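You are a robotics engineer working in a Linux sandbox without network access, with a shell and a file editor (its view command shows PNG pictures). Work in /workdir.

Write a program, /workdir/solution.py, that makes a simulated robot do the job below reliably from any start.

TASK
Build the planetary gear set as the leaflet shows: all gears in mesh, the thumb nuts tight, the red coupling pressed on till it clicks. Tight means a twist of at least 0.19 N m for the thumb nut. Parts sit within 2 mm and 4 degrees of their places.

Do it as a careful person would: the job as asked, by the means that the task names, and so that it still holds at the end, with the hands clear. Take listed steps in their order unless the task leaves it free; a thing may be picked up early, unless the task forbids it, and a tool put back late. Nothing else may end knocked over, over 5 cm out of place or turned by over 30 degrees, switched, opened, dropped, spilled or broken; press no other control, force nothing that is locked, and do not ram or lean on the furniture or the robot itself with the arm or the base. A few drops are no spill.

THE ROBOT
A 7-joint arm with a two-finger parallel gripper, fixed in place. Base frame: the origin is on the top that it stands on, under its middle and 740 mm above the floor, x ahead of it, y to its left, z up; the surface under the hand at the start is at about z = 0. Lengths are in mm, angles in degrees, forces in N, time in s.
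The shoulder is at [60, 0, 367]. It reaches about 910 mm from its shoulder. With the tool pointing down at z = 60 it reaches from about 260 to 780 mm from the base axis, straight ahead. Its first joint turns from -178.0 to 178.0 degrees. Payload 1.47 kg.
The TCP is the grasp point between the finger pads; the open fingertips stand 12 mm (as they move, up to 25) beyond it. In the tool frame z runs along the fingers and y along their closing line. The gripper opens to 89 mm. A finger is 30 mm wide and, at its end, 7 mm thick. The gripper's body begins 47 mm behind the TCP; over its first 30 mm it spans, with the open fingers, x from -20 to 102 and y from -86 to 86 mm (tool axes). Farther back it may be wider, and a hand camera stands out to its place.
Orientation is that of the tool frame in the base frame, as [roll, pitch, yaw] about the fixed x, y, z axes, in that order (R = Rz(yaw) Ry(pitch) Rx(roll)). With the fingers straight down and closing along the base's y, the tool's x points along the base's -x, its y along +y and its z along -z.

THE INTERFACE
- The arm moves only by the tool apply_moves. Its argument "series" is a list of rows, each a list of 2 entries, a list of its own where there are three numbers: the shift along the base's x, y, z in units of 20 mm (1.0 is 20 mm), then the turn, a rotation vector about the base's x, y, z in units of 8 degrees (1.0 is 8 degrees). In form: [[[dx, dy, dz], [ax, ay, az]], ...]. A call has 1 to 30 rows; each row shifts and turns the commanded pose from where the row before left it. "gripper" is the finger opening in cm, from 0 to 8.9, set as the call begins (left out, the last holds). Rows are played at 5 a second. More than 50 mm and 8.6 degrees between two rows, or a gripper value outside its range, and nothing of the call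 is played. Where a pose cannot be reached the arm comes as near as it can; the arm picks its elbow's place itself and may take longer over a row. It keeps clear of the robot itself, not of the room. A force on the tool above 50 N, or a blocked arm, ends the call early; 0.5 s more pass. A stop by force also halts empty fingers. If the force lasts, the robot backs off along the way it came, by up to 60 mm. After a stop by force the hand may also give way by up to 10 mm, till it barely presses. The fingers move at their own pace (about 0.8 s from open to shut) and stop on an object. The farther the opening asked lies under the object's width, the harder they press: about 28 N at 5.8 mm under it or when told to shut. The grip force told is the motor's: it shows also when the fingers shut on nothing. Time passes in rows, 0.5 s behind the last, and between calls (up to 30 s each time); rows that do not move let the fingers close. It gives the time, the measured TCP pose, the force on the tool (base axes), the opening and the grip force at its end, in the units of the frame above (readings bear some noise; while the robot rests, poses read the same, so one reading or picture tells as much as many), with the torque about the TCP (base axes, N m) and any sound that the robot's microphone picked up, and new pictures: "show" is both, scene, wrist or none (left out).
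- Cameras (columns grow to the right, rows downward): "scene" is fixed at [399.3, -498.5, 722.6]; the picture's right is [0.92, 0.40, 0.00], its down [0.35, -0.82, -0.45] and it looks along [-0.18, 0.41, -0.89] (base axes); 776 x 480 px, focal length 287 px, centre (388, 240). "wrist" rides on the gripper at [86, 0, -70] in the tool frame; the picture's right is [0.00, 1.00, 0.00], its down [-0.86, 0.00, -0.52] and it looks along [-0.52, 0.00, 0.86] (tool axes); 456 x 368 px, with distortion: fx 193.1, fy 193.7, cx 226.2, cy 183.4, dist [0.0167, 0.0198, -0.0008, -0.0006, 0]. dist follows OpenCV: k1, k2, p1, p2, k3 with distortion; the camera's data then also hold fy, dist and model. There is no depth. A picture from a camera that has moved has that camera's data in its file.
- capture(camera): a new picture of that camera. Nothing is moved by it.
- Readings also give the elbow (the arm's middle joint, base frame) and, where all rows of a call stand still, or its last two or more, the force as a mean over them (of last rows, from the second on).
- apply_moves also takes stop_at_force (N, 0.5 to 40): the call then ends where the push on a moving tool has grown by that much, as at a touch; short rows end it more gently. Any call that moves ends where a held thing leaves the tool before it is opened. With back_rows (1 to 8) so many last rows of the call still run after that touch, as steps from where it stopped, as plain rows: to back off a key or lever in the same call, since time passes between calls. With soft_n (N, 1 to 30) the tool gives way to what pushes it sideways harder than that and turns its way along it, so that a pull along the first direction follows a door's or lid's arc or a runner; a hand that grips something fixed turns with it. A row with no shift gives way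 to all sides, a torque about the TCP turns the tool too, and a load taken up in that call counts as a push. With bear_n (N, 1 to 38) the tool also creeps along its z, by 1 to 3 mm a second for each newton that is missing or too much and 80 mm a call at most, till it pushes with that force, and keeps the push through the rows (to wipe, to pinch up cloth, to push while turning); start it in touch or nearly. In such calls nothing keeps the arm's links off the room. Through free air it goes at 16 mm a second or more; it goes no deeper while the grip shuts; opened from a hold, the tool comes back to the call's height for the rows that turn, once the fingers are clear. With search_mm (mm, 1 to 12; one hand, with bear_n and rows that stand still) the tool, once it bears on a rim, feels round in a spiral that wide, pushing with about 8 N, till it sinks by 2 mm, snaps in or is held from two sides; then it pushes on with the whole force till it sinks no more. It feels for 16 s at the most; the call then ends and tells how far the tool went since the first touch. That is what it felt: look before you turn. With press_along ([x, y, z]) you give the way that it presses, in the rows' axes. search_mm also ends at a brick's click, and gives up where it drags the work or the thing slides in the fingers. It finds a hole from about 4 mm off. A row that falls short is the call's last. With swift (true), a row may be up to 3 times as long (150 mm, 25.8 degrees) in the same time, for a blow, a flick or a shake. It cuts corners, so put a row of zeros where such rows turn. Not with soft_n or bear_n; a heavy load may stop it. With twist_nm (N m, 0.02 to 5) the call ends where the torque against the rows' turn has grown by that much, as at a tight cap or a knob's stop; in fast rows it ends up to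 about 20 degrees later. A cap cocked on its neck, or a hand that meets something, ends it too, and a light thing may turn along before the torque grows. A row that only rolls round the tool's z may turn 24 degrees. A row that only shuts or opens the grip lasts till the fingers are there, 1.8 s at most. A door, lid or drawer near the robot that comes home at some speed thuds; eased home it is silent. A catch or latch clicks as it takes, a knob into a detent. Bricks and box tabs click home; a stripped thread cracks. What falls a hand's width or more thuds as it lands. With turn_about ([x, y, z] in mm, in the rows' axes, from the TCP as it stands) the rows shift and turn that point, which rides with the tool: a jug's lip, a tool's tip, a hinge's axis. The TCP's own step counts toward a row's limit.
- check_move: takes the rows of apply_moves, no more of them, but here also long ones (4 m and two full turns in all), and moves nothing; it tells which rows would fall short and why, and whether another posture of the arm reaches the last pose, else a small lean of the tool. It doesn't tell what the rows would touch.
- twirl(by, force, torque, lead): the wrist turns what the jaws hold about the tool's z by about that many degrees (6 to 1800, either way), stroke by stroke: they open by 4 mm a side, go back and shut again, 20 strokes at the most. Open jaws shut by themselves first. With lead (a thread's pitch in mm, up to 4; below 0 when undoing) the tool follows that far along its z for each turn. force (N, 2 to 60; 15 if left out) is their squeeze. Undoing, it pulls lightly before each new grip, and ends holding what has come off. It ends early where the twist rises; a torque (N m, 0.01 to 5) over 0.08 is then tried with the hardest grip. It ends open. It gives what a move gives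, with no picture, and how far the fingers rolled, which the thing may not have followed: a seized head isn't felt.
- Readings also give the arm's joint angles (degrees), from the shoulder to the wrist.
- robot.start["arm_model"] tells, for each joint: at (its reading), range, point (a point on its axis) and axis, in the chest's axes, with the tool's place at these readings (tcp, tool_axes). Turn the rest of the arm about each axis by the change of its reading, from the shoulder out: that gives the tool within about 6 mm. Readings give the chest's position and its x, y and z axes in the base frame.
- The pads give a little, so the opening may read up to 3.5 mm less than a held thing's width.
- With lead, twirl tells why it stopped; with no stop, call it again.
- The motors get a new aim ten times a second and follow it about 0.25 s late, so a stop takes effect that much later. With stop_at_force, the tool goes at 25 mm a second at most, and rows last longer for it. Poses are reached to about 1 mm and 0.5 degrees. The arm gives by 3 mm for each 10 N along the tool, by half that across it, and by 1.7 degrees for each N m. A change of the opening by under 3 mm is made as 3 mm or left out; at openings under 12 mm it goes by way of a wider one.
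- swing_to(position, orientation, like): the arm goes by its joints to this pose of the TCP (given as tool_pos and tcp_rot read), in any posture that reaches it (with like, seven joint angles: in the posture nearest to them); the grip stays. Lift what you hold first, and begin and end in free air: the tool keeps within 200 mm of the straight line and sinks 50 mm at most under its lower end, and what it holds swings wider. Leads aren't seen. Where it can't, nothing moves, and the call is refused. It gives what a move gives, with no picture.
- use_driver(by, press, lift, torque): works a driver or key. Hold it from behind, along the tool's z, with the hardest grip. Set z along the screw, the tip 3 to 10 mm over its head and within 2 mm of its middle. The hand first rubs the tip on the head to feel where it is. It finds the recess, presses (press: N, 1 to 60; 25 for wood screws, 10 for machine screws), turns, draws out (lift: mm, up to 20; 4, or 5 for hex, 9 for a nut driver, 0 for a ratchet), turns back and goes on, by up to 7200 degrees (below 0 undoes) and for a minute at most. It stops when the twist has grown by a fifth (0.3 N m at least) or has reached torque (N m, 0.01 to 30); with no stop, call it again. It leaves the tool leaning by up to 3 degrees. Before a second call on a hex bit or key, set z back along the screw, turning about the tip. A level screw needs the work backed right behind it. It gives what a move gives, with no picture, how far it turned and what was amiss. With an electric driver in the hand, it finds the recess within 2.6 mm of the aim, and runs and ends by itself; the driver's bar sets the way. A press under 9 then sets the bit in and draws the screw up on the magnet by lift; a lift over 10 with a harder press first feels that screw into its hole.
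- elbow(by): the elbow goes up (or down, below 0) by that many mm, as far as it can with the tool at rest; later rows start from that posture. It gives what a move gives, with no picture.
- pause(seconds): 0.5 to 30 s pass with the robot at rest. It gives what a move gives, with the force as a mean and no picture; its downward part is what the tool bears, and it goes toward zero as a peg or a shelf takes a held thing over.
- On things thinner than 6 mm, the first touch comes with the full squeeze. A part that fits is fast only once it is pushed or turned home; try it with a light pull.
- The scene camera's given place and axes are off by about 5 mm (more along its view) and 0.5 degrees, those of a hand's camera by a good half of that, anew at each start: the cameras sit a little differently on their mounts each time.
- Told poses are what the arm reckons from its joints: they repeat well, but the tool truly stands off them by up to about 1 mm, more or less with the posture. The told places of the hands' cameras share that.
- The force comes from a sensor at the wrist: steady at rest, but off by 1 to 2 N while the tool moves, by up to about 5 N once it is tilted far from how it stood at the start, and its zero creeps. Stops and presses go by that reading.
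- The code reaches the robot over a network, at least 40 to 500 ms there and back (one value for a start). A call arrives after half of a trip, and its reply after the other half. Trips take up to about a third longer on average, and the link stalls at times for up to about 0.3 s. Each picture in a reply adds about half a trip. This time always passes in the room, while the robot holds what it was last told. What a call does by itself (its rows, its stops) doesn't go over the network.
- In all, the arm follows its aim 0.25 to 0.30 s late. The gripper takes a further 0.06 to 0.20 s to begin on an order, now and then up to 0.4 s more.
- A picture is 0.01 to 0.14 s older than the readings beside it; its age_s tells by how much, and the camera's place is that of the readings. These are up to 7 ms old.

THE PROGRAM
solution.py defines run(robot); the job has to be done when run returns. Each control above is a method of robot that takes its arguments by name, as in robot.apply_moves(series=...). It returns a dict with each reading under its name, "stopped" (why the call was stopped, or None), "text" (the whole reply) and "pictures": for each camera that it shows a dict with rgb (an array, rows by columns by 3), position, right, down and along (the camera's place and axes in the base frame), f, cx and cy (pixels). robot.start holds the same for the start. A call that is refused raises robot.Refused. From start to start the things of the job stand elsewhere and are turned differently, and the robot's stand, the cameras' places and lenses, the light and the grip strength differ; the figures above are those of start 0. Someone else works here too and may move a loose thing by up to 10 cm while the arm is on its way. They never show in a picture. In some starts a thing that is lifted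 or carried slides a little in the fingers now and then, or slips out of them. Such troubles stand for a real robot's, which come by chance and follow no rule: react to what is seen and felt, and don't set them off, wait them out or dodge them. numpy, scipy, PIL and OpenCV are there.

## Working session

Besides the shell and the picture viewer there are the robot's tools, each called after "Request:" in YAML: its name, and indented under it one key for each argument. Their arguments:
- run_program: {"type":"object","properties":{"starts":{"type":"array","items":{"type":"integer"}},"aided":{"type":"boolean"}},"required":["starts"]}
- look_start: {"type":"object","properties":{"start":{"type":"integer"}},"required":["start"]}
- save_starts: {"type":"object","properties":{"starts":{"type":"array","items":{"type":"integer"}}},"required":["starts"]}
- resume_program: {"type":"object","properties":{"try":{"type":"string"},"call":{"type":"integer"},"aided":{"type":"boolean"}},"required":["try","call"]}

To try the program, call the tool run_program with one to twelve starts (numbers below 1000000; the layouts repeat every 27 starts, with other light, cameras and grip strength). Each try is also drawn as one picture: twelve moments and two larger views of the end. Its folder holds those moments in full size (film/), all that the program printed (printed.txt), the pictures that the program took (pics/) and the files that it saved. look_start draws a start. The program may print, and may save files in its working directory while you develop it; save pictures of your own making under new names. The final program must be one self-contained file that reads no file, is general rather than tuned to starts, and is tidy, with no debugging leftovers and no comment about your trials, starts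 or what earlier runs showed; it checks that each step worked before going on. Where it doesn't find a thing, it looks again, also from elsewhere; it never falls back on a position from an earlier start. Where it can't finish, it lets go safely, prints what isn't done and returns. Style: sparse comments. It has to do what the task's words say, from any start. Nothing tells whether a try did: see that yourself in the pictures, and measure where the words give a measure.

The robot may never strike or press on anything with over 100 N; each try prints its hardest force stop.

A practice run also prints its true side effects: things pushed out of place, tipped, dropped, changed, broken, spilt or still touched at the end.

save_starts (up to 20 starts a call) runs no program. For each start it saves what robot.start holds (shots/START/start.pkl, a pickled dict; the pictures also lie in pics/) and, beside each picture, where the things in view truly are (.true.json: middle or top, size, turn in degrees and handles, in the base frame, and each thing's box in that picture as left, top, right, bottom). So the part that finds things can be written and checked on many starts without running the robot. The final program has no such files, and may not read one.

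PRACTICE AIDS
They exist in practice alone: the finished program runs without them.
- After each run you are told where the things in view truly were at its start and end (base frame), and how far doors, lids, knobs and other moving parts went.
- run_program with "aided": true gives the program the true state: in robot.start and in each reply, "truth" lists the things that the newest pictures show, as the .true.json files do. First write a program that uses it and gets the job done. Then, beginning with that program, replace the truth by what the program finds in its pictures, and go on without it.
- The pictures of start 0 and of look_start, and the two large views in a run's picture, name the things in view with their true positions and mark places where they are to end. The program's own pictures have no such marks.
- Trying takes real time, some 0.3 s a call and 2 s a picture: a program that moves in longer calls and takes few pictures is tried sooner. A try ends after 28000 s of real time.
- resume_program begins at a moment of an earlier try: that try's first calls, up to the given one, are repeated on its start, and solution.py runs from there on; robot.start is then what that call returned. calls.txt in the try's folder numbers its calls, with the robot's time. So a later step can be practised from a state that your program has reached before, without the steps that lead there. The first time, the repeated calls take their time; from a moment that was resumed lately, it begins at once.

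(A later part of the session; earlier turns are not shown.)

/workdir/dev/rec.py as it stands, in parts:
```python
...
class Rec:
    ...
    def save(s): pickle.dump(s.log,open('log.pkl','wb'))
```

View /workdir/runs/030_start1025/film.png

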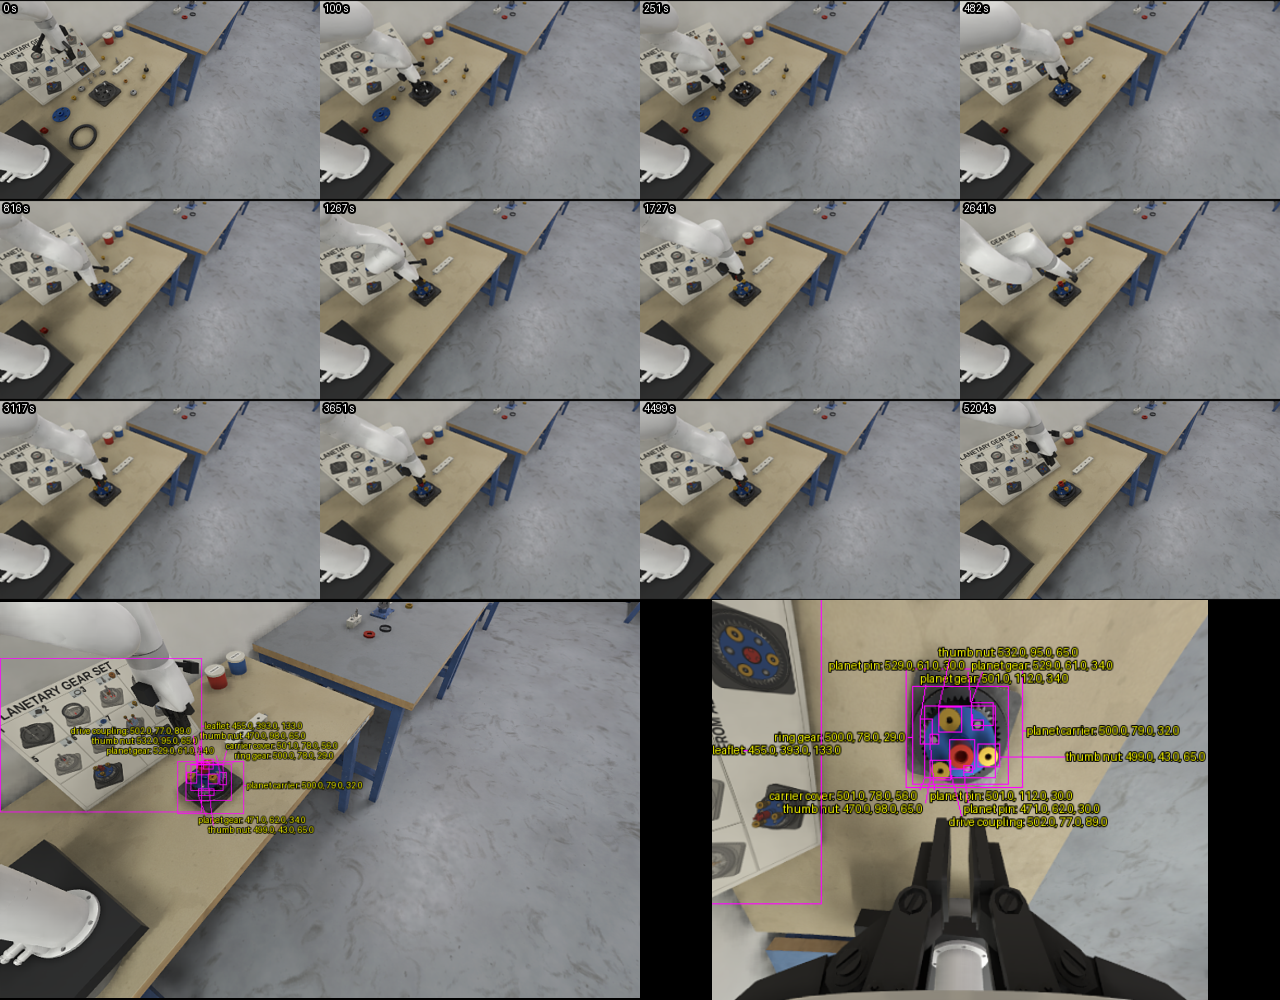

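```bash
cd /workdir; grep -n "coupling" src/e_job.py | head -60; awk '$2>800 && $2<1300' runs/030_start1025/calls.txt | awk '{print $1,$2,$4}' | tr '\n' ';' | cut -c1-6000; echo; ls runs/030_start1025/pics/*.png | sed 's/.*\///' | sort -n | tr '\n' ' '
```

```text
588:    def press_coupling(self, seat):
589:        """Presses on the lugs with the fingertips, giving way sideways; tells whether the coupling went home."""
645:        fasten = {"nut": self.tighten, "coupling": self.press_coupling}.get(kind)
691:        print(f"The gear set is built. The nuts hold {twists} N m; the coupling",
477 800.2 apply_moves;478 801.1 apply_moves;479 802.0 apply_moves;480 802.9 apply_moves;481 803.8 apply_moves;482 804.7 apply_moves;483 805.6 apply_moves;484 806.6 apply_moves;485 807.5 apply_moves;486 808.4 apply_moves;487 809.3 apply_moves;488 810.2 apply_moves;489 811.1 apply_moves;490 812.0 apply_moves;491 813.0 apply_moves;492 813.9 apply_moves;493 814.8 apply_moves;494 816.1 apply_moves;495 817.6 apply_moves;496 820.4 apply_moves;497 821.3 apply_moves;498 826.1 check_move;499 829.9 apply_moves;500 831.8 apply_moves;501 832.7 apply_moves;502 837.4 check_move;503 838.4 apply_moves;504 840.5 apply_moves;505 841.8 apply_moves;506 843.5 apply_moves;507 847.1 apply_moves;508 848.0 apply_moves;509 849.1 apply_moves;510 850.2 apply_moves;511 851.1 apply_moves;512 852.0 apply_moves;513 854.0 apply_moves;514 855.1 apply_moves;515 856.8 apply_moves;516 860.2 apply_moves;517 861.1 apply_moves;518 864.8 apply_moves;519 865.7 apply_moves;520 866.7 apply_moves;521 867.6 apply_moves;522 869.3 apply_moves;523 870.2 apply_moves;524 871.1 apply_moves;525 872.0 apply_moves;526 873.4 apply_moves;527 874.7 apply_moves;528 877.5 apply_moves;529 878.8 apply_moves;530 880.5 apply_moves;531 883.0 apply_moves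;532 884.1 apply_moves;533 885.9 apply_moves;534 888.8 apply_moves;535 890.1 apply_moves;536 891.8 apply_moves;537 894.8 apply_moves;538 896.3 apply_moves;539 898.0 apply_moves;540 900.9 apply_moves;541 902.2 apply_moves;542 903.9 apply_moves;543 906.4 apply_moves;544 907.5 apply_moves;545 909.3 apply_moves;546 912.2 apply_moves;547 913.5 apply_moves;548 915.3 apply_moves;549 917.8 apply_moves;550 919.2 apply_moves;551 920.9 apply_moves;552 923.4 apply_moves;553 924.7 apply_moves;554 926.8 apply_moves;555 929.7 apply_moves;556 931.1 apply_moves;557 933.2 apply_moves;558 936.1 apply_moves;559 937.4 apply_moves;560 939.1 apply_moves;561 941.6 apply_moves;562 942.9 apply_moves;563 944.6 apply_moves;564 947.2 apply_moves;565 948.5 apply_moves;566 950.2 apply_moves;567 953.1 apply_moves;568 954.5 apply_moves;569 956.2 apply_moves;570 958.9 apply_moves;571 960.2 apply_moves;572 962.3 apply_moves;573 964.8 apply_moves;574 966.9 apply_moves;575 969.1 apply_moves;576 972.6 apply_moves;577 973.9 apply_moves;578 975.8 apply_moves;579 978.3 apply_moves;580 979.4 apply_moves;581 981.1 apply_moves;582 983.9 apply_moves;583 985.2 apply_moves;584 988.7 apply_moves;585 991.2 apply_moves;586 992.5 apply_moves;587 995.6 apply_moves;588 998.2 apply_moves;589 999.5 apply_moves;590 1002.9 apply_moves;591 1005.8 apply_moves;592 1007.1 apply_moves;593 1009.1 apply_moves;594 1010.0 apply_moves;595 1010.9 apply_moves;596 1011.9 apply_moves;597 1012.8 apply_moves;598 1013.7 apply_moves;599 1014.6 apply_moves;600 1015.5 apply_moves;601 1016.4 apply_moves;602 1017.3 apply_moves;603 1018.2 apply_moves;604 1019.2 apply_moves;605 1020.1 apply_moves;606 1021.0 apply_moves;607 1021.9 apply_moves;608 1022.8 apply_moves;609 1023.7 apply_moves;610 1024.7 apply_moves;611 1025.6 apply_moves;612 1026.5 apply_moves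;613 1027.4 apply_moves;614 1028.3 apply_moves;615 1029.2 apply_moves;616 1030.3 apply_moves;617 1031.8 apply_moves;618 1034.8 apply_moves;619 1035.7 apply_moves;620 1041.1 check_move;621 1044.9 apply_moves;622 1047.2 apply_moves;623 1048.1 apply_moves;624 1052.9 check_move;625 1053.8 apply_moves;626 1056.1 apply_moves;627 1057.4 apply_moves;628 1065.2 apply_moves;629 1066.2 apply_moves;630 1066.6 check_move;631 1066.8 check_move;632 1067.1 check_move;633 1067.3 check_move;634 1069.0 apply_moves;635 1070.1 apply_moves;636 1071.6 apply_moves;637 1074.6 apply_moves;638 1075.5 apply_moves;639 1077.5 apply_moves;640 1078.4 apply_moves;641 1080.5 apply_moves;642 1081.4 apply_moves;643 1083.4 apply_moves;644 1084.3 apply_moves;645 1086.3 apply_moves;646 1087.2 apply_moves;647 1089.5 apply_moves;648 1090.4 apply_moves;649 1092.4 apply_moves;650 1093.3 apply_moves;651 1095.8 apply_moves;652 1096.7 apply_moves;653 1099.1 apply_moves;654 1100.0 apply_moves;655 1101.9 apply_moves;656 1102.8 apply_moves;657 1107.5 apply_moves;658 1109.0 swing_to;659 1110.4 check_move;660 1115.0 apply_moves;661 1116.9 apply_moves;662 1117.8 apply_moves;663 1118.8 check_move;664 1125.3 apply_moves;665 1126.2 apply_moves;666 1126.5 check_move;667 1128.8 apply_moves;668 1129.7 apply_moves;669 1130.0 check_move;670 1133.6 apply_moves;671 1134.5 apply_moves;672 1134.8 check_move;673 1138.3 apply_moves;674 1139.2 apply_moves;675 1139.5 check_move;676 1141.8 apply_moves;677 1142.8 apply_moves;678 1153.5 check_move;679 1159.8 apply_moves;680 1161.5 apply_moves;681 1162.4 apply_moves;682 1164.5 apply_moves;683 1165.8 apply_moves;684 1167.6 apply_moves;685 1168.9 apply_moves;686 1172.7 apply_moves;687 1173.6 apply_moves;688 1174.7 apply_moves;689 1175.6 apply_moves;690 1177.8 apply_moves;691 1178.7 apply_moves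;692 1179.6 apply_moves;693 1180.6 apply_moves;694 1182.1 apply_moves;695 1183.7 apply_moves;696 1201.0 apply_moves;697 1202.1 apply_moves;698 1219.5 apply_moves;699 1220.7 apply_moves;700 1222.1 apply_moves;701 1224.0 apply_moves;702 1224.9 apply_moves;703 1226.0 apply_moves;704 1226.9 apply_moves;705 1227.8 apply_moves;706 1229.4 apply_moves;707 1230.8 apply_moves;708 1248.1 apply_moves;709 1249.2 apply_moves;710 1266.5 apply_moves;711 1267.7 apply_moves;712 1269.4 apply_moves;713 1271.3 apply_moves;714 1272.3 apply_moves;715 1273.3 apply_moves;716 1274.2 apply_moves;717 1275.2 apply_moves;718 1276.7 apply_moves;719 1278.2 apply_moves;720 1295.6 apply_moves;721 1296.7 apply_moves;

000_scene.png 000_wrist.png 005_wrist.png 008_wrist.png 010_wrist.png 013_wrist.png 016_wrist.png 018_wrist.png 021_wrist.png 023_wrist.png 026_wrist.png 028_wrist.png 031_wrist.png 033_wrist.png 039_wrist.png 049_wrist.png 052_wrist.png 062_wrist.png 067_wrist.png 075_wrist.png 079_wrist.png 089_wrist.png 093_wrist.png 101_wrist.png 105_wrist.png 114_wrist.png 119_wrist.png 127_wrist.png 130_wrist.png 137_wrist.png 141_wrist.png 149_wrist.png 153_wrist.png 162_wrist.png 166_wrist.png 174_wrist.png 177_wrist.png 184_wrist.png 188_wrist.png 196_wrist.png 199_wrist.png 205_wrist.png 209_wrist.png 217_wrist.png 220_wrist.png 229_wrist.png 232_wrist.png 240_wrist.png 243_wrist.png 245_wrist.png 254_wrist.png 258_wrist.png 266_wrist.png 274_wrist.png 279_wrist.png 286_wrist.png 289_wrist.png 299_wrist.png 408_wrist.png 412_wrist.png 420_wrist.png 423_wrist.png 431_wrist.png 547_wrist.png 551_wrist.png 558_wrist.png 559_wrist.png 568_wrist.png 673_wrist.png 677_wrist.png 684_wrist.png 693_wrist.png 695_wrist.png 697_wrist.png 699_wrist.png 701_wrist.png 703_wrist.png 705_wrist.png 707_wrist.png 709_wrist.png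 711_wrist.png 717_wrist.png 721_wrist.png 724_wrist.png 727_wrist.png 730_wrist.png 733_wrist.png 743_wrist.png 745_wrist.png 759_wrist.png 772_wrist.png 783_wrist.png 785_wrist.png 794_wrist.png 807_wrist.png 810_wrist.png 813_wrist.png 816_wrist.png 819_wrist.png 822_wrist.png 832_wrist.png 835_wrist.png 852_wrist.png 863_wrist.png 874_wrist.png 877_wrist.png 880_wrist.png 883_wrist.png 886_wrist.png 889_wrist.png 899_wrist.png 901_wrist.png 903_wrist.png 905_wrist.png 907_wrist.png 909_wrist.png 911_wrist.png 913_wrist.png 916_wrist.png 918_wrist.png 922_wrist.png 925_wrist.png 928_wrist.png 931_wrist.png 934_wrist.png 937_wrist.png 947_wrist.png 949_wrist.png 951_wrist.png 953_wrist.png 956_wrist.png 958_wrist.png 960_wrist.png 962_wrist.png 964_wrist.png 966_wrist.png 970_wrist.png 976_wrist.png 982_wrist.png 992_wrist.png 999_wrist.png 1001_wrist.png 1014_wrist.png 1016_wrist.png 1028_wrist.png 1037_wrist.png 1039_wrist.png 1051_wrist.png 1058_wrist.png 1060_wrist.png 1072_wrist.png 1074_wrist.png 1084_wrist.png 1086_wrist.png 1095_wrist.png 1103_wrist.png 1105_wrist.png 1117_wrist.png 1119_wrist.png 1130_wrist.png 1132_wrist.png 1141_wrist.png 1148_wrist.png 1150_wrist.png 1165_wrist.png 1191_wrist.png 1213_wrist.png 1215_wrist.png 1217_wrist.png 1219_wrist.png 1221_wrist.png 1223_wrist.png 1225_wrist.png 1227_wrist.png 1229_wrist.png 1231_wrist.png 1234_wrist.png 1237_wrist.png 1241_wrist.png 1244_wrist.png 1247_wrist.png 1256_wrist.png 1266_wrist.png 1279_wrist.png 1290_wrist.png 1299_wrist.png 1309_wrist.png 1316_wrist.png 1318_wrist.png 1332_wrist.png 1342_wrist.png 1344_wrist.png 1356_wrist.png 1365_wrist.png 1373_wrist.png 1380_wrist.png 1382_wrist.png 1396_wrist.png 1398_wrist.png 1412_wrist.png 1434_wrist.png 1460_wrist.png 1462_wrist.png 1464_wrist.png 1467_wrist.png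 1469_wrist.png 1471_wrist.png 1473_wrist.png 1475_wrist.png 1477_wrist.png 1479_wrist.png 1482_wrist.png 1485_wrist.png 1488_wrist.png 1491_wrist.png 1494_wrist.png 1505_wrist.png 1517_wrist.png 1527_wrist.png 1535_wrist.png 1544_wrist.png 1553_wrist.png 1560_wrist.png 1572_wrist.png 1586_wrist.png 1607_wrist.png 1632_wrist.png 1634_wrist.png 1636_wrist.png 1638_wrist.png 1640_wrist.png 1642_wrist.png 1644_wrist.png 1646_wrist.png 1648_wrist.png 1650_wrist.png 1653_wrist.png 1656_wrist.png 1659_wrist.png 1662_wrist.png 1665_wrist.png 1674_wrist.png 1686_wrist.png 1698_wrist.png 1708_wrist.png 1717_wrist.png 1727_wrist.png 1734_wrist.png 1748_wrist.png 1770_wrist.png 1793_wrist.png 1795_wrist.png 1797_wrist.png 1799_wrist.png 1801_wrist.png 1803_wrist.png 1805_wrist.png 1807_wrist.png 1809_wrist.png 1811_wrist.png 1814_wrist.png 1817_wrist.png 1820_wrist.png 1823_wrist.png 1826_wrist.png 1837_wrist.png 1850_wrist.png 1860_wrist.png 1871_wrist.png 1879_wrist.png 1887_wrist.png 1894_wrist.png 1896_wrist.png 1908_wrist.png 1930_wrist.png 1956_wrist.png 1958_wrist.png 1960_wrist.png 1962_wrist.png 1964_wrist.png 1966_wrist.png 1968_wrist.png 1970_wrist.png 1972_wrist.png 1974_wrist.png 1977_wrist.png 1980_wrist.png 1983_wrist.png 1986_wrist.png 1989_wrist.png 1998_wrist.png 2009_wrist.png 2020_wrist.png 2028_wrist.png 2037_wrist.png 2046_wrist.png 2053_wrist.png 2055_wrist.png 2069_wrist.png 2090_wrist.png 2115_wrist.png 2117_wrist.png 2119_wrist.png 2121_wrist.png 2123_wrist.png 2125_wrist.png 2127_wrist.png 2130_wrist.png 2132_wrist.png 2134_wrist.png 2137_wrist.png 2140_wrist.png 2143_wrist.png 2146_wrist.png 2149_wrist.png 2160_wrist.png 2170_wrist.png 2182_wrist.png 2193_wrist.png 2202_wrist.png 2211_wrist.png 2218_wrist.png 2231_wrist.png 2252_wrist.png 2274_wrist.png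 2276_wrist.png 2278_wrist.png 2280_wrist.png 2282_wrist.png 2284_wrist.png 2286_wrist.png 2288_wrist.png 2290_wrist.png 2292_wrist.png 2295_wrist.png 2298_wrist.png 2301_wrist.png 2304_wrist.png 2307_wrist.png 2316_wrist.png 2329_wrist.png 2341_wrist.png 2352_wrist.png 2361_wrist.png 2369_wrist.png 2376_wrist.png 2378_wrist.png 2390_wrist.png 2392_wrist.png 2402_wrist.png 2412_wrist.png 2419_wrist.png 2421_wrist.png 2434_wrist.png 2457_wrist.png 2479_wrist.png 2481_wrist.png 2483_wrist.png 2485_wrist.png 2487_wrist.png 2489_wrist.png 2491_wrist.png 2493_wrist.png 2495_wrist.png 2497_wrist.png 2500_wrist.png 2503_wrist.png 2506_wrist.png 2509_wrist.png 2512_wrist.png 2523_wrist.png 2533_wrist.png 2543_wrist.png 2552_wrist.png 2561_wrist.png 2569_wrist.png 2576_wrist.png 2578_wrist.png 2590_wrist.png 2592_wrist.png 2601_wrist.png 2609_wrist.png 2616_wrist.png 2628_wrist.png 2649_wrist.png 
```

```bash
cd /workdir; sed -n 1,330p src/e_job.py
```

```text
# ---------------------------------------------------------------- the job

# Views of the bench: the hand's distance from the base, its offset to the side, its height and its tilt.
SURVEY = [(200, 0, 150, -22), (290, 70, 190, 5), (290, -70, 190, 5), (440, -80, 190, 22), (440, 80, 190, 22),
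          (630, 70, 190, 30), (630, -70, 190, 30), (430, 0, 300, 20)]
TWISTS = {"planet": (6, -6, 12, 3, -3), "sun": (6, -6, 12, -12, 3), "cover": (1.5, -1.5, 3, -3)}
TIGHT, TIGHTEN = 0.24, 0.33
STROKE = 100.0
# What hangs from the hand travels above the tallest loose part.
LEVEL = 72
PATIENCE = 6000


class Job:
    def __init__(self, robot):
        self.arm, pictures = Arm(robot), robot.start["pictures"]
        self.first_views = [View(pictures["scene"]), View(pictures["wrist"], None, self.arm.pose, self.arm.opening)]
        self.site = Site(Pose(np.array([2000.0, 0, 0])))
        self.planner = Planner(self.arm, self.site)
        self.held, self.width = None, 0.0
        self.surveyed, self.lost = False, []
        self.twists, self.clicked = [], False

    # -------- moving

    def raised(self, tool, level):
        """The pose, lifted till the hand and what it holds are above a level."""
        points = corners([*hand_boxes(self.arm.opening), *hand_boxes(20)])
        points = points if self.held is None else np.vstack([points, self.held.skin[::5]])
        return tool.moved(UP * max(level - tool(points)[:, 2].min(), 0))

    def gap(self, tool, obstacles, opening=None):
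        gap = box_gap(tool, hand_boxes(opening or self.arm.opening), obstacles)
        if self.held is not None:
            gap = min(gap, Thing(self.held.kind, tool @ self.held.pose).gaps(obstacles).min())
        return gap

    def ways(self, goal):
        """Stops and heights for a route, plainest first. Round the leaflet it leads over the bench's middle."""
        radii = [max(self.arm.radius(tool.p), 230) for tool in (self.arm.pose, goal)]
        yield from product(([], [self.over_bench(np.mean(radii), 0, 0, 0)]), range(LEVEL, 200, 12))
        for level, roll, radius in product((LEVEL + 12, 130, 180), (0, -50, 50, -100, 100), radii):
            yield [self.over_bench(radius, 0, 0, 0).moved(0, UP * roll)], level

    def route(self, goal, opening=None, step=42.0):
        """Up, round at a height that clears all that is known, and down again."""
        arm, obstacles, best = self.arm, self.site.obstacles(), (-1, None)
        obstacles = obstacles[obstacles[:, 2] > LEVEL - 15]
        clearance = lambda tools: min(self.gap(tool, obstacles, each) for tool in tools for each in {opening, None})
        for via, level in self.ways(goal):
            stops = [self.raised(tool, level) for tool in [arm.pose, *via, goal]]
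            across = [self.raised(tool, level) for a, b in zip(stops, stops[1:]) for tool in arm.arc(a, b, step)]
            gap = clearance(stops[:1] + [tool for a, b in zip(stops[:1] + across, across) for tool in line(a, b, 15)])
            if gap > best[0]:
                best = (gap, line(arm.pose, stops[0], step) + across + line(across[-1], goal, step))
            if gap > 9:
                break
        if best[0] < 1 <= clearance(stops[:1] + stops[-1:]):
            raise Trouble("there is no free way for the hand")
        return best[1]

    def can_go(self, goal, opening=None, further=()):
        try:
            return self.arm.can_follow([*self.route(goal, opening), *further])
        except Trouble:
            return False

    def check_motion(self):
        if self.held is not None and self.arm.opening < self.width - 4.5:
            self.lost.append(Thing(self.held.kind, self.arm.pose @ self.held.pose))
            self.held = None
            raise Slip(f"the {self.lost[-1].kind} slipped out of the fingers")

    def travel(self, goal, opening=None):
        arm = self.arm
        options = {} if opening is None else {"gripper": min(opening / 10, 8.9)}
        heavy = self.held is not None and self.held.kind == "ring"
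        arrived = arm.follow(self.route(self.raised(goal, LEVEL - 4), opening, 20 if heavy else 42), **options)
        self.check_motion()
        if arrived and np.linalg.norm(goal.p - arm.pose.p) > 3:
            self.feel(goal, 8)
        if not arrived or np.linalg.norm(goal.p - arm.pose.p) > 6:
            raise Trouble(f"the arm did not get through: {arm.stopped or 'out of reach'}")

    def feel(self, goal, force=5.0, step=5.0):
        """Moves until something is touched; tells how much of the way was left."""
        way = unit(goal.p - self.arm.pose.p)
        self.arm.move(goal, step, stop_at_force=force)
        self.check_motion()
        return float((goal.p - self.arm.pose.p) @ way)

    def withdraw(self, height):
        """Rises straight up, or first comes out from under the robot's own plate."""
        start, obstacles = self.arm.pose, self.site.obstacles(near=self.arm.pose.p)

        def way(shift):
            out = start.moved(shift)
            return (line(start, start.moved(UP * 3)) + line(start.moved(UP * 3), out, 12)
                    + line(out, out.moved(UP * (110 - shift[2])), 20))

        if min(self.gap(start.moved(UP * z), self.site.stand) for z in range(0, 110, 10)) < 5:
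            headings = self.arm.azimuth(start.p) + np.arange(-90, 91, 30)
            shifts = [polar(*option) for option in product((20, 40, 65), headings, (4, 15, 30, 45))]
            shifts += [UP * 3 - 55 * start.axis]
            path = way(max(shifts, key=lambda shift: -0.02 * np.linalg.norm(shift) + sum(
                min(self.gap(tool, obstacles), 7) - 7 for tool in way(shift))))
            self.arm.follow(path[:-1], stop_at_force=12)
        else:
            top = start.moved(UP * height)
            if not self.arm.follow(line(start, start.moved(UP * 12), 6) + [top]) and self.held is None:
                self.arm.move(top, stop_at_force=12)
        self.check_motion()

    def over_bench(self, radius, side, z, tilt):
        ahead = self.arm.azimuth(self.site.carrier.p)
        return hand_pose(self.arm.shoulder * (1, 1, 0) + polar(radius, ahead, z) + polar(side, ahead + 90), ahead, tilt)

    def straighten(self):
        """Brings the elbow and the wrist back to their plain posture once they have wandered off."""
        arm, home = self.arm, self.over_bench(420, 0, 330, 0)
        if abs(arm.joints[2]) > 40 or abs(arm.joints[4]) > 65:
            arm.follow(self.route(home))
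            for _ in range(2):
                try:
                    arm.swing(home)
                    break
                except Trouble:
                    arm.call("elbow", by=150)
            self.check_motion()

    # -------- looking

    def find_carrier(self):
        arm, views = self.arm, self.first_views
        arm.move(arm.pose.moved(UP * max(380 - arm.pose.p[2], 0)), gripper=8.9)
        for roll in (None, -90, 0, 90, 0):
            if roll is not None:
                azimuth = arm.azimuth(arm.pose.p)
                arm.swing(hand_pose(polar(290, azimuth, 400) + arm.shoulder * (1, 1, 0), azimuth + roll))
                arm.wait(show="both")
                views = [View(arm.reply["pictures"]["scene"]), arm.look()]
            score, pose = max((carrier_guess(view) for view in views), key=lambda found: found[0])
            if score > 0.4:
                self.site.carrier = pose
                arm.swing(self.over_bench(arm.radius(pose.p) - 30, 0, 330, 0))
                if self.place_carrier(range(0, 360, 3)):
                    return
        raise Trouble("the carrier was not found")

    def place_carrier(self, turns):
        """Finds the carrier anew from above its last place."""
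        arm, site = self.arm, self.site
        for roll in (0, 50):
            heading = arm.azimuth(site.carrier.p) + roll
            self.travel(hand_pose(site.carrier.p + UP * 215 - polar(45, heading), heading))
            view, shape = arm.look(), site.assembly()
            for centre in (carrier_spot(view), site.carrier.p):
                pose = edge_search([view], shape, spun(Pose(centre, site.carrier.R), turns), disc(16, 2))
                pose = edge_fit([view], shape, pose, freedom(3, 3, 3, yaw=3))
                if edge_scores([view], shape, pose)[0] > 0.45:
                    site.carrier = Pose(pose.p * (1, 1, 0), pose.R)
                    return True
        return False

    def calibrate(self):
        arm, site, views = self.arm, self.site, []
        for roll in (100, 0, -100):
            heading = arm.azimuth(site.carrier.p) + roll
            self.travel(hand_pose(site.carrier.p + UP * 100 - polar(15, heading), heading))
            views.append(arm.look())
        # Only the square outline tells the carrier's three thirds apart.
        score, mount, pose = max((fit_mount(views, pose) for pose in spun(site.carrier, (0, 120, 240))),
                                 key=lambda fit: fit[0])
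        if score < 0.42:
            raise Trouble("the pictures of the carrier do not agree")
        arm.mount, site.carrier = mount, pose

    def survey(self, shift=0):
        arm, site, views = self.arm, self.site, []
        self.straighten()
        stops = [(radius + shift, side, z, tilt) for radius, side, z, tilt in SURVEY]
        if self.lost:
            along, side, _ = spin(-arm.azimuth(site.carrier.p)) @ (self.lost[-1].middle - arm.shoulder)
            radius, tilt = np.clip(along - 70, 270, 700), np.interp(along, (300, 500, 800), (0, 15, 30))
            stops += [(radius, np.clip(side, -40, 40) + aside, 135, tilt) for aside in (-50, 50)]
        for stop in stops:
            self.travel(self.over_bench(*stop), 89)
            views.append(arm.look())
        before = self.lost[::-1] + [thing for thing in site.loose if thing.score > SURE and thing not in self.lost]
        site.survey(views)
        self.surveyed, self.lost = True, []
        for old in before:
            expected = min(sum(thing.kind == old.kind for thing in before), site.wanted(old.kind))
            there = any(thing.score > SURE and level_gap(thing.middle, old.middle) < 10 for thing in site.loose)
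            if site.count(old.kind, SURE) < expected and not there:
                spots = [old.middle] + [site.carrier.p] * int(40 < level_gap(old.middle, site.carrier.p) < 170)
                if not any(self.hunt(old, spot) for spot in spots):
                    self.lost.append(old)

    def hunt(self, thing, spot):
        """Looks from all round for a part that may lie on or against other things; tells whether it was found."""
        arm, site, views = self.arm, self.site, []
        distance = level_gap(spot, site.carrier.p)
        spot = spot * (1, 1, 0) + UP * (15 + 0.4 * site.assembly().height * (distance < 60))
        for tool in self.planner.lookouts(spot):
            if self.can_go(tool, 89):
                self.travel(tool, 89)
                views.append(arm.look())
        if len(views) < 2:
            return False
        if distance < 130 and not self.track(views) and self.place_carrier(range(-45, 46, 3)):
            self.track(views)
        known = [other for other in site.things() if other not in site.loose or other.score > SURE]
        stray = Hunt(views, thing.kind, spot, known).best()
        # Bare steel on its side shows faint edges; it counts where it was expected.
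        expected = (thing.lying and np.linalg.norm(stray.middle - thing.middle) < 10
                    and stray.pose.axis @ thing.pose.axis > 0.94)
        if stray.score + 0.08 * (expected - site.doubts(stray)) < STRAY:
            return False
        thing.pose = stray.pose.moved(UP * max(-stray.skin[:, 2].min(), 0))
        thing.score, thing.stray = stray.score + SURE, True
        others = [other for other in site.loose if other.score > SURE or level_gap(thing.skin, other.middle).min() > 10]
        rivals = [other for other in others if other.kind == thing.kind]
        if rivals and len(rivals) >= site.wanted(thing.kind):
            others.remove(min(rivals, key=lambda other: other.score))
        site.loose = [thing] + others
        return True

    def track(self, views):
        """Follows the carrier and the turn of the ring."""
        site, shape = self.site, self.site.assembly()
        if self.held is not None:
            shape = shape.behind(self.held.shape, site.carrier.inverse() @ views[0].tool @ self.held.pose)
        pose = edge_search(views, shape, [site.carrier], disc(4, 1))
        pose = edge_fit(views, shape, pose, freedom(2, 2, 1, yaw=2))
        if edge_scores(views, shape, pose)[0] < 0.3:
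            return False
        site.carrier = pose
        if 0 < len(site.built) < 9:
            site.built[0].pose = self.match(views[0], site.built[0]).pose
        return True

    def match(self, view, part):
        """Draws a part of the assembly onto its edges."""
        site, period = self.site, PERIODS.get(part.kind)
        shape = part.shape.behind(site.assembly(part), part.pose.inverse())
        turns = np.arange(-period / 2, period / 2, period / 12) if part.kind in TEETH else [0]
        pose = edge_search([view], shape, spun(site.carrier @ part.pose, turns), disc(1, 0.5))
        pose = edge_fit([view], shape, pose, freedom(0.4, 0.4, yaw=bool(period)), (1.5, 1.5))
        score = float(edge_scores([view], shape, pose)[0])
        return Thing(part.kind, Pose(part.pose.p, site.carrier.R.T @ pose.R), score)

    def inspect(self, seat):
        """Looks at a place on the carrier from up to three sides; yields the views."""
        arm, site = self.arm, self.site
        for roll in (0, -80, 80):
            spot = site.carrier(seat.p * (0.5, 0.5, 0))
            heading, height = arm.azimuth(spot) + roll, max(site.assembly().height + 45, seat.p[2] + 80)
            self.travel(hand_pose(spot + UP * height - polar(10, heading), heading, 5), 70)
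            view = arm.look()
            if self.track([view]):
                yield view
            elif not self.place_carrier(range(-45, 46, 3)):
                raise Trouble("the carrier is not in its place")

    def seated(self, kind, seat):
        """The part as it is seen on its seat, if it is there."""
        for view in self.inspect(seat):
            part = self.match(view, Thing(kind, seat))
            if part.score > 0.42:
                return part
        site, part = self.site, Thing(kind, self.site.carrier @ seat)
        self.lost = [thing for thing in self.lost if thing.kind != kind]
        if not self.hunt(part, part.pose.p):
            self.lost.append(part)
        elif np.linalg.norm(part.pose.p - site.carrier(seat.p)) < 1.5 and part.pose.lean < 4:
            site.loose.remove(part)
            return Thing(kind, Pose(seat.p, spin(part.pose.yaw - site.carrier.yaw)))
        return None

    def watch_hold(self, view):
        """Follows the held part, which may slide or swivel between the pads."""
        arm, held, tool, fits = self.arm, self.held, view.tool, hold_fits(view, self.held)
        rate = lambda seen: np.array([edge_scores([seen], held.shape, seen.tool @ fit)[0] for fit in fits])
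        scores, doubts = rate(view), np.array([0, 0.08, 0.16] if held.pose.lean > 150 else [0, 0.12, 0.12])
        if (scores - doubts / 2).argmax():
            # Another background tells a true change from a chance likeness.
            arm.move(tool.moved(UP * 35))
            self.check_motion()
            scores = (scores + 2 * rate(arm.look())) / 3
            self.feel(tool, 8)
        best = (scores - doubts).argmax()
        self.held = Thing(held.kind, fits[best], float(scores[best]))

    # -------- handling

    def plan(self, thing, dragging=False):
        for grasp in self.planner.grasps(thing, bound=SLIDING * (0.5 + dragging)):
            if self.can_go(grasp.hover, grasp.opening, [grasp.tool]):
                return grasp
        return None

    def dismiss(self, thing, why):
        self.site.dismissed.append(Thing(thing.kind, thing.pose))
        self.site.bumps = []
        self.lost.append(thing)
        raise Trouble(f"the {thing.kind} {why}")

    def sight(self, thing):
        """Places a loose part and its neighbours exactly from close by."""
        views, site = [self.arm.look()], self.site
        for other in site.loose:
            if other is not thing and not other.stray and level_gap(other.middle, thing.middle) < 110:
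                fit = appraise(views, other, 4)
                other.pose = fit.pose if fit.score > 1.05 else other.pose
        fit = appraise(views, thing, 6)
        for lean, foot in RESTS[thing.kind]:
            rival = appraise(views, best_fit(views, thing.kind, thing.middle, lean, foot), 3)
            if rival.score > fit.score + 0.1 and site.vacant(rival.middle, thing):
                fit = rival
        edges = edge_scores(views, fit.shape, fit.pose)[0]
        rating = fit.score + 0.4 * (not views[0].looks_down_on(fit.pose([0, 0, fit.shape.height / 2])))
        if edges < CRISP.get(thing.kind, 0.5) or (edges < 0.45 and rating < 0.68):
            site.loose.remove(thing)
            if rating > 0.45 and self.hunt(thing, fit.middle):
                return
            if rating < SURE:
                self.dismiss(thing, "is not where it was seen")
```

```bash
cd /workdir; sed -n 330,720p src/e_job.py
```

```text
                self.dismiss(thing, "is not where it was seen")
            site.loose.append(thing)
        thing.pose = fit.pose

    def approach(self, thing, dragging=False):
        """Brings the open hand over a part; gives the grasp, if a closer look still leaves room for one."""
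        arm = self.arm
        for looks in range(4):
            grasp = self.plan(thing, dragging)
            if grasp is None or (looks and np.linalg.norm(turn_between(arm.pose.R, grasp.tool.R)) < 15
                                 and np.linalg.norm(arm.pose.p - grasp.hover.p) < 20):
                break
            self.travel(grasp.hover, grasp.opening)
            if thing.stray or looks == 3:
                break
            self.sight(thing)
        return grasp

    def fumbled(self, thing, grasp, why):
        """Keeps the next grasp away from where the fingertips have been."""
        tips = grid([-8, 8], np.array([-1, 1]) * (grasp.opening / 2 + 4), [tip_reach(grasp.opening)])
        self.site.bumps.append(self.arm.pose(tips))
        self.lost.append(thing)
        raise Trouble(f"the fingers {why} the {thing.kind}")

    def grasp(self, thing, grasp):
        arm = self.arm
        arm.move(grasp.hover, gripper=min(grasp.opening / 10, 8.9))
        # The ring needs all the depth that the bench allows.
        deeper = 3.0 * (thing.kind == "ring")
        left = self.feel(grasp.tool.moved(deeper * grasp.tool.axis), 4) - deeper
        if left > 3:
            self.fumbled(thing, grasp, "met something on their way to")
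        if arm.stopped:
            arm.move(arm.pose.moved(UP * 0.6))
        arm.grip(0)
        if abs(arm.opening + 0.5 - grasp.width) > 3.5:
            self.site.dismissed.append(Thing(thing.kind, thing.pose))
            self.fumbled(thing, grasp, "missed")
        # The pads have squared and centred the part.
        pose, planned = arm.pose.inverse() @ thing.pose, grasp.held
        if abs(pose.axis[1]) < 0.7:
            pose = pose.moved(0, np.degrees(np.cross(pose.axis, unit(pose.axis * (1, 0, 1)))))
        if thing.kind != "ring":
            pose.p[1] = planned.p[1]
        self.site.loose.remove(thing)
        self.held, self.width, self.site.bumps = Thing(thing.kind, pose), arm.opening, []

    def release(self, extra):
        self.held = None
        self.arm.grip(self.arm.opening + extra)
        self.withdraw(40)

    def set_down(self, shunned=None):
        """Puts the held part on the bench, as near to upright as its hold allows."""
        arm, planner = self.arm, self.planner
        self.straighten()
        self.watch_hold(arm.look())
        place = planner.resting_place(self.held, self.width, shunned, self.can_go)
        self.travel(planner.rest_pose(self.held, self.width, *place).moved(UP * 20))
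        self.watch_hold(arm.look())
        tool = planner.rest_pose(self.held, self.width, *place)
        arm.settle(tool.moved(UP * 15), 0.8)
        if self.feel(tool.moved(-UP * 8), 6 if self.held.kind == "ring" else 3, 2.5) > 15:
            self.site.bumps.append((arm.pose @ self.held.pose)(self.held.shape.skin[::20]) * (1, 1, 0))
            raise Trouble(f"the spot for the {self.held.kind} is not bare")
        thing = Thing(self.held.kind, arm.pose @ self.held.pose).settled()
        self.release(12)
        self.site.loose.append(thing)

    def pull_in(self, ring):
        """Slides the ring, which is too heavy for a tilted hand, into easy reach."""
        shift = self.planner.drag(ring)
        grasp = None if shift is None else self.approach(ring, True)
        if grasp is None:
            return False
        self.grasp(ring, grasp)
        self.arm.move(self.arm.pose.moved(shift + UP * 0.5), 5, stop_at_force=15)
        ring = Thing("ring", self.arm.pose @ self.held.pose).settled()
        self.release(12)
        self.site.loose.append(ring)
        return True

    def lift(self, thing):
        """Picks a part up if there is room for that."""
        grasp = self.approach(thing)
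        if grasp is not None:
            self.grasp(thing, grasp)
            if thing.stray and self.feel(self.arm.pose.moved(UP * 20), 14) > 3:
                self.release(6)
                self.dismiss(thing, "is stuck")
            self.withdraw(45)
        return grasp is not None

    def clear_away(self, others, thing):
        """Moves one of the parts that are in a thing's way."""
        for other in others:
            if self.lift(other):
                self.set_down(thing.middle)
                return True
        return False

    def nudge(self, thing):
        """Shifts a part that the fingers cannot get around by drawing a fingertip over it."""
        arm, plan = self.arm, self.planner.nudge(thing)
        if plan is None or not self.can_go(plan[0]):
            return False
        tool, shift = plan
        self.travel(tool.moved(UP * 20), 5)
        self.feel(tool.moved(-UP * 4), 3, 2.5)
        arm.move(arm.pose.moved(-UP * 1.2))
        arm.move(arm.pose.moved(shift - UP * 0.5), 3, stop_at_force=8)
        self.withdraw(45)
        return True

    def take_off(self, stray):
        """Takes the latest part that carries no other off again, to get at what has fallen among them."""
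        site, built = self.site, self.site.built
        if level_gap(stray.middle, site.carrier.p) > 55 or not site.wanted("cover"):
            return False
        for k in range(len(built) - 1, 0, -1):
            if all(level_gap(later.pose.p, built[k].pose.p) > 1 for later in built[k + 1:]):
                part = Thing(built[k].kind, site.carrier @ built[k].pose, 2 * SURE, stray=True)
                site.built, site.loose = built[:k] + built[k + 1:], site.loose + [part]
                if self.clear_away([part], stray):
                    return True
                site.built, site.loose = built, site.loose[:-1]
        return False

    def make_way(self, thing):
        ring, grasps = thing.kind == "ring", self.planner.grasps
        others = sorted((other for other in self.site.loose
                         if other is not thing and level_gap(other.skin, thing.middle).min() < 170),
                        key=lambda other: level_gap(other.middle, thing.middle))
        if (self.clear_away((other for other in others[:4] if grasps(thing, [other], 1)), thing)
                or (ring and self.pull_in(thing))
                or (grasps(thing, others, 1, SLIDING * (0.5 + ring)) and self.clear_away(others, thing))):
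            return
        if not (self.take_off(thing) or self.nudge(thing)):
            self.dismiss(thing, "cannot be reached")
        self.lost.append(thing)
        self.surveyed, self.site.bumps = False, []

    def choose(self, kind):
        """What has fallen onto the carrier, else the easiest part of a kind: it may be in the way of the others."""
        site = self.site
        for shift in (0, 35):
            if not self.surveyed:
                self.survey(shift)
                spots = [hint.middle for hint in site.hints if hint.kind == kind][:1 + bool(shift)] + [site.carrier.p]
                for spot in spots:
                    if not site.count(kind):
                        self.hunt(Thing(kind, site.carrier), spot)
            things = [thing for thing in site.loose if thing.stray and level_gap(thing.middle, site.carrier.p) < 80]
            things = things or [thing for thing in site.loose if thing.kind == kind]
            if things:
                return min(things, key=lambda thing: abs(self.arm.radius(thing.middle) - 450) - 1000 * thing.stray
                           + 300 * (not thing.upright) + 600 * max(1.1 - thing.score, 0))
            self.surveyed = False
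        raise Trouble(f"no {kind} was found")

    # -------- fitting

    def letting_go(self, kind, index):
        seat = self.site.seat(kind, index)
        return self.site.carrier @ seat.moved(UP * (HEIGHTS[kind][1] - seat.p[2]))

    def insert(self, kind, index, angle):
        """Brings the held part onto its seat; tells whether it went far enough to be let go."""
        arm, (_, goal, caught, clear) = self.arm, HEIGHTS[kind]
        period = PERIODS[kind] if kind in TWISTS else 360

        def tool(height, twist=0.0):
            seat = self.letting_go(kind, index)
            near = (arm.pose @ self.held.pose).yaw if twist is not None else seat.yaw + angle
            turned = near - seat.yaw - (wrap(near - seat.yaw, period) if kind in TWISTS else 0) + (twist or 0)
            return spun(seat, [turned])[0].moved(UP * height) @ self.held.pose.inverse()

        self.travel(tool(max(clear, 74) - goal, None))
        for height in sorted({max(clear, 74) - goal, clear - goal}, reverse=True):
            if arm.pose.p[2] - tool(height).p[2] > 3:
                arm.move(tool(arm.pose.p[2] - tool(0).p[2]))
                if self.feel(tool(height)) > 2.5:
                    return False
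            view = arm.look()
            self.check_motion()
            self.watch_hold(view)
            if not self.track([view]):
                if not self.place_carrier(range(-45, 46, 3)):
                    raise Trouble("the carrier is not in its place")
                return False
        home = tool(0)
        arm.settle(home.moved(UP * (clear - goal)))
        twists, pushes = list(TWISTS.get(kind, ())), [] if kind == "ring" else [False, True, True]
        pivot = Pose(self.letting_go(kind, index).p)
        high = self.feel(home.moved(-UP * 6), 5, 2.5) - 6
        while high > 1.5:
            if twists and high < 20:
                twisted = pivot @ Pose(np.zeros(3), spin(twists.pop(0))) @ pivot.inverse() @ home
                arm.follow([arm.pose.moved(UP * 2), twisted.moved(UP * (high + 2))])
                high = self.feel(twisted.moved(-UP * 6), 5, 2.5) - 6
            elif pushes:
                searching = pushes.pop(0)
                if searching:
                    arm.wait(3, bear_n=8, search_mm=4, press_along=[0, 0, -1])
                    self.check_motion()
                # A touch also ends the sideways pull that a search leaves behind.
                self.feel(arm.pose.moved(UP * (home.p[2] - 6 - arm.pose.p[2])), 2 if searching else 6, 1.5)
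                high = arm.pose.p[2] - home.p[2]
            else:
                break
        return -4.5 < high < caught - goal

    def wring(self, rest, last_heading):
        """Turns the gripped nut in small steps till it is tight or the stroke ends; tells the twist that it held."""
        arm, twists, held = self.arm, [0.0, 0.0], 0.0
        while held < TIGHTEN and wrap(heading_of(arm.pose) - last_heading) > -6 and len(twists) < 40:
            arm.roll(-2)
            twists.append(arm.moment[2] - rest)
            held = max(held, np.mean(twists[-3:]))
        return held

    def tighten(self, seat):
        """Runs a nut down in strokes that keep the fingers off the sun's shaft; tells whether it is there."""
        arm, site = self.arm, self.site
        if not any(self.match(view, Thing("nut", seat.moved(UP * height))).score > 0.42
                   for view in self.inspect(seat) for height in (6.5, 3, 0)):
            return False
        centre = site.carrier(seat.p * (1, 1, 0) + UP * (70 + 25))
        outward = bearing(centre - site.carrier.p)
        heading = min((outward, outward + 180), key=lambda h: abs(wrap(h - arm.azimuth(centre))))
        tool = hand_pose(centre, heading)
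        self.travel(tool.moved(UP * 22), 36)
        arm.settle(tool.moved(UP * 22))
        if self.feel(tool) > 2:
            self.withdraw(40)
            return False
        arm.settle(tool)
        twist, rests = 0.0, []
        for stroke in range(34):
            rests.append(arm.moment[2])
            arm.grip(0)
            if abs(arm.opening - 24) > 3:
                self.release(10)
                return False
            pace = 4.5 if twist > 0.08 else 9 if stroke > 18 else 22
            arm.roll(wrap(heading - STROKE / 2 - heading_of(arm.pose) + 90) - 90, pace, twist_nm=0.1)
            if arm.stopped:
                before, twist = twist, max(twist, self.wring(np.mean(rests[-6:]), heading - STROKE / 2))
                if twist > TIGHTEN or before > TIGHT:
                    break
            arm.roll(wrap(heading + STROKE / 2 - heading_of(arm.pose) - 90) + 90, after=3, gripper=3.0)
        self.release(7)
        if twist < TIGHT:
            raise Trouble(f"the nut holds only {twist:.2f} N m")
        self.twists.append(twist)
        return True

    def press_coupling(self, seat):
        """Presses on the lugs with the fingertips, giving way sideways; tells whether the coupling went home."""
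        next(self.inspect(seat), None)
        arm, carrier = self.arm, self.site.carrier
        home = hand_pose(carrier(seat.p + UP * (26 + tip_reach(4.5))), arm.azimuth(carrier.p))
        self.travel(home.moved(UP * 20), 4.5)
        arm.settle(home.moved(UP * 20))
        arm.wait(3)
        rest, arm.heard = arm.force, ""
        self.feel(home.moved(-UP * 5), 4, 2.5)
        for _ in range(30):
            push, off = arm.force - rest, arm.pose.p - home.p
            snapped = "snap" in arm.heard or "click" in arm.heard
            if snapped or push[2] > 30 or level_gap(off, 0) > 5 or off[2] < -3:
                break
            arm.move(arm.pose.moved(push * (0.1, 0.1, 0) - UP * 1.2))
        high = arm.pose.p[2] - home.p[2]
        self.clicked |= snapped
        self.withdraw(40)
        return abs(high) < 2

    def recover(self):
        """Gets the hand empty and clear."""
        self.surveyed = False
        for _ in range(2):
            try:
                if self.held is not None:
                    self.withdraw(45)
                    return self.set_down()
            except MISHAPS as trouble:
                print(trouble)
        if self.held is not None:
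            self.lost.append(Thing(self.held.kind, self.arm.pose @ self.held.pose))
            self.held = None
            self.feel(self.arm.pose.moved(-UP * 150))
        return self.release(6)

    def fit(self, kind, index):
        """One try at getting a part from the bench onto its seat; tells whether it was let go there."""
        thing = self.choose(kind)
        self.straighten()
        if not self.lift(thing):
            self.make_way(thing)
            return False
        for _ in range(3 * (thing.kind == kind)):
            angle = self.planner.fitting(self.held, self.width, self.letting_go(kind, index))
            if angle is None:
                break
            if self.insert(kind, index, angle):
                self.release(6)
                return True
            self.withdraw(45)
        self.set_down()
        return False

    def secure(self, kind, seat):
        """Makes a placed part fast where it needs that; gives the part once it is seen on its seat."""
        fasten = {"nut": self.tighten, "coupling": self.press_coupling}.get(kind)
        if fasten is None or fasten(seat) or fasten(seat):
            return self.seated(kind, seat)
        self.lost.append(Thing(kind, self.site.carrier @ seat))
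        return None

    def step(self, kind, index):
        """Works at a step till it is done or an earlier one is open again."""
        site, placed, troubles = self.site, False, 0
        while site.open_steps()[:1] == [(kind, index)]:
            if troubles == 12 or self.arm.reply["clock"] > PATIENCE:
                raise Trouble(f"the {kind} could not be fitted")
            try:
                placed = placed or self.fit(kind, index)
                part = self.secure(kind, site.seat(kind, index)) if placed else None
                if part is not None:
                    site.built.append(part)
                elif placed:
                    placed = False
                    raise Trouble(f"the {kind} is not on its seat")
            except MISHAPS as trouble:
                print(f"{kind}: {trouble}")
                troubles += 1
                # What slips right over its seat may fall onto it.
                placed |= (isinstance(trouble, Slip) and self.lost[-1].kind == kind
                           and level_gap(self.lost[-1].middle, self.letting_go(kind, index).p) < 15)
                self.recover()

    def build(self):
        for attempt in range(3):
            try:
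                self.find_carrier()
                self.calibrate()
                break
            except MISHAPS:
                if attempt == 2:
                    raise
        while self.site.open_steps():
            self.step(*self.site.open_steps()[0])


def run(robot):
    job = Job(robot)
    try:
        job.build()
        twists = ", ".join(f"{twist:.2f}" for twist in job.twists)
        print(f"The gear set is built. The nuts hold {twists} N m; the coupling",
              "clicked home." if job.clicked else "is home, though no click was heard.")
    except MISHAPS as trouble:
        print(f"Stopped: {trouble}. Not done:", ", ".join(kind for kind, _ in job.site.open_steps()))
    job.arm.move(job.arm.pose.moved(UP * max(260 - job.arm.pose.p[2], 0)))
```

```bash
cd /workdir; python3 - <<'E'
from PIL import Image, ImageDraw
ns=[673,677,684,693,695,697,699,701,703,705,707,709,711,717,721,724,727,730,733,743]
W,H=456,368
s=0.7
im=Image.new('RGB',(int(W*s)*5,int(H*s)*4))
for i,n in enumerate(ns):
    p=Image.open(f'runs/030_start1025/pics/{n:03d}_wrist.png').convert('RGB').resize((int(W*s),int(H*s)))
    ImageDraw.Draw(p).text((4,4),str(n),fill=(255,0,0))
    im.paste(p,((i%5)*int(W*s),(i//5)*int(H*s)))
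im.save('/tmp/m.png')
E
```

```text
(no output)
```

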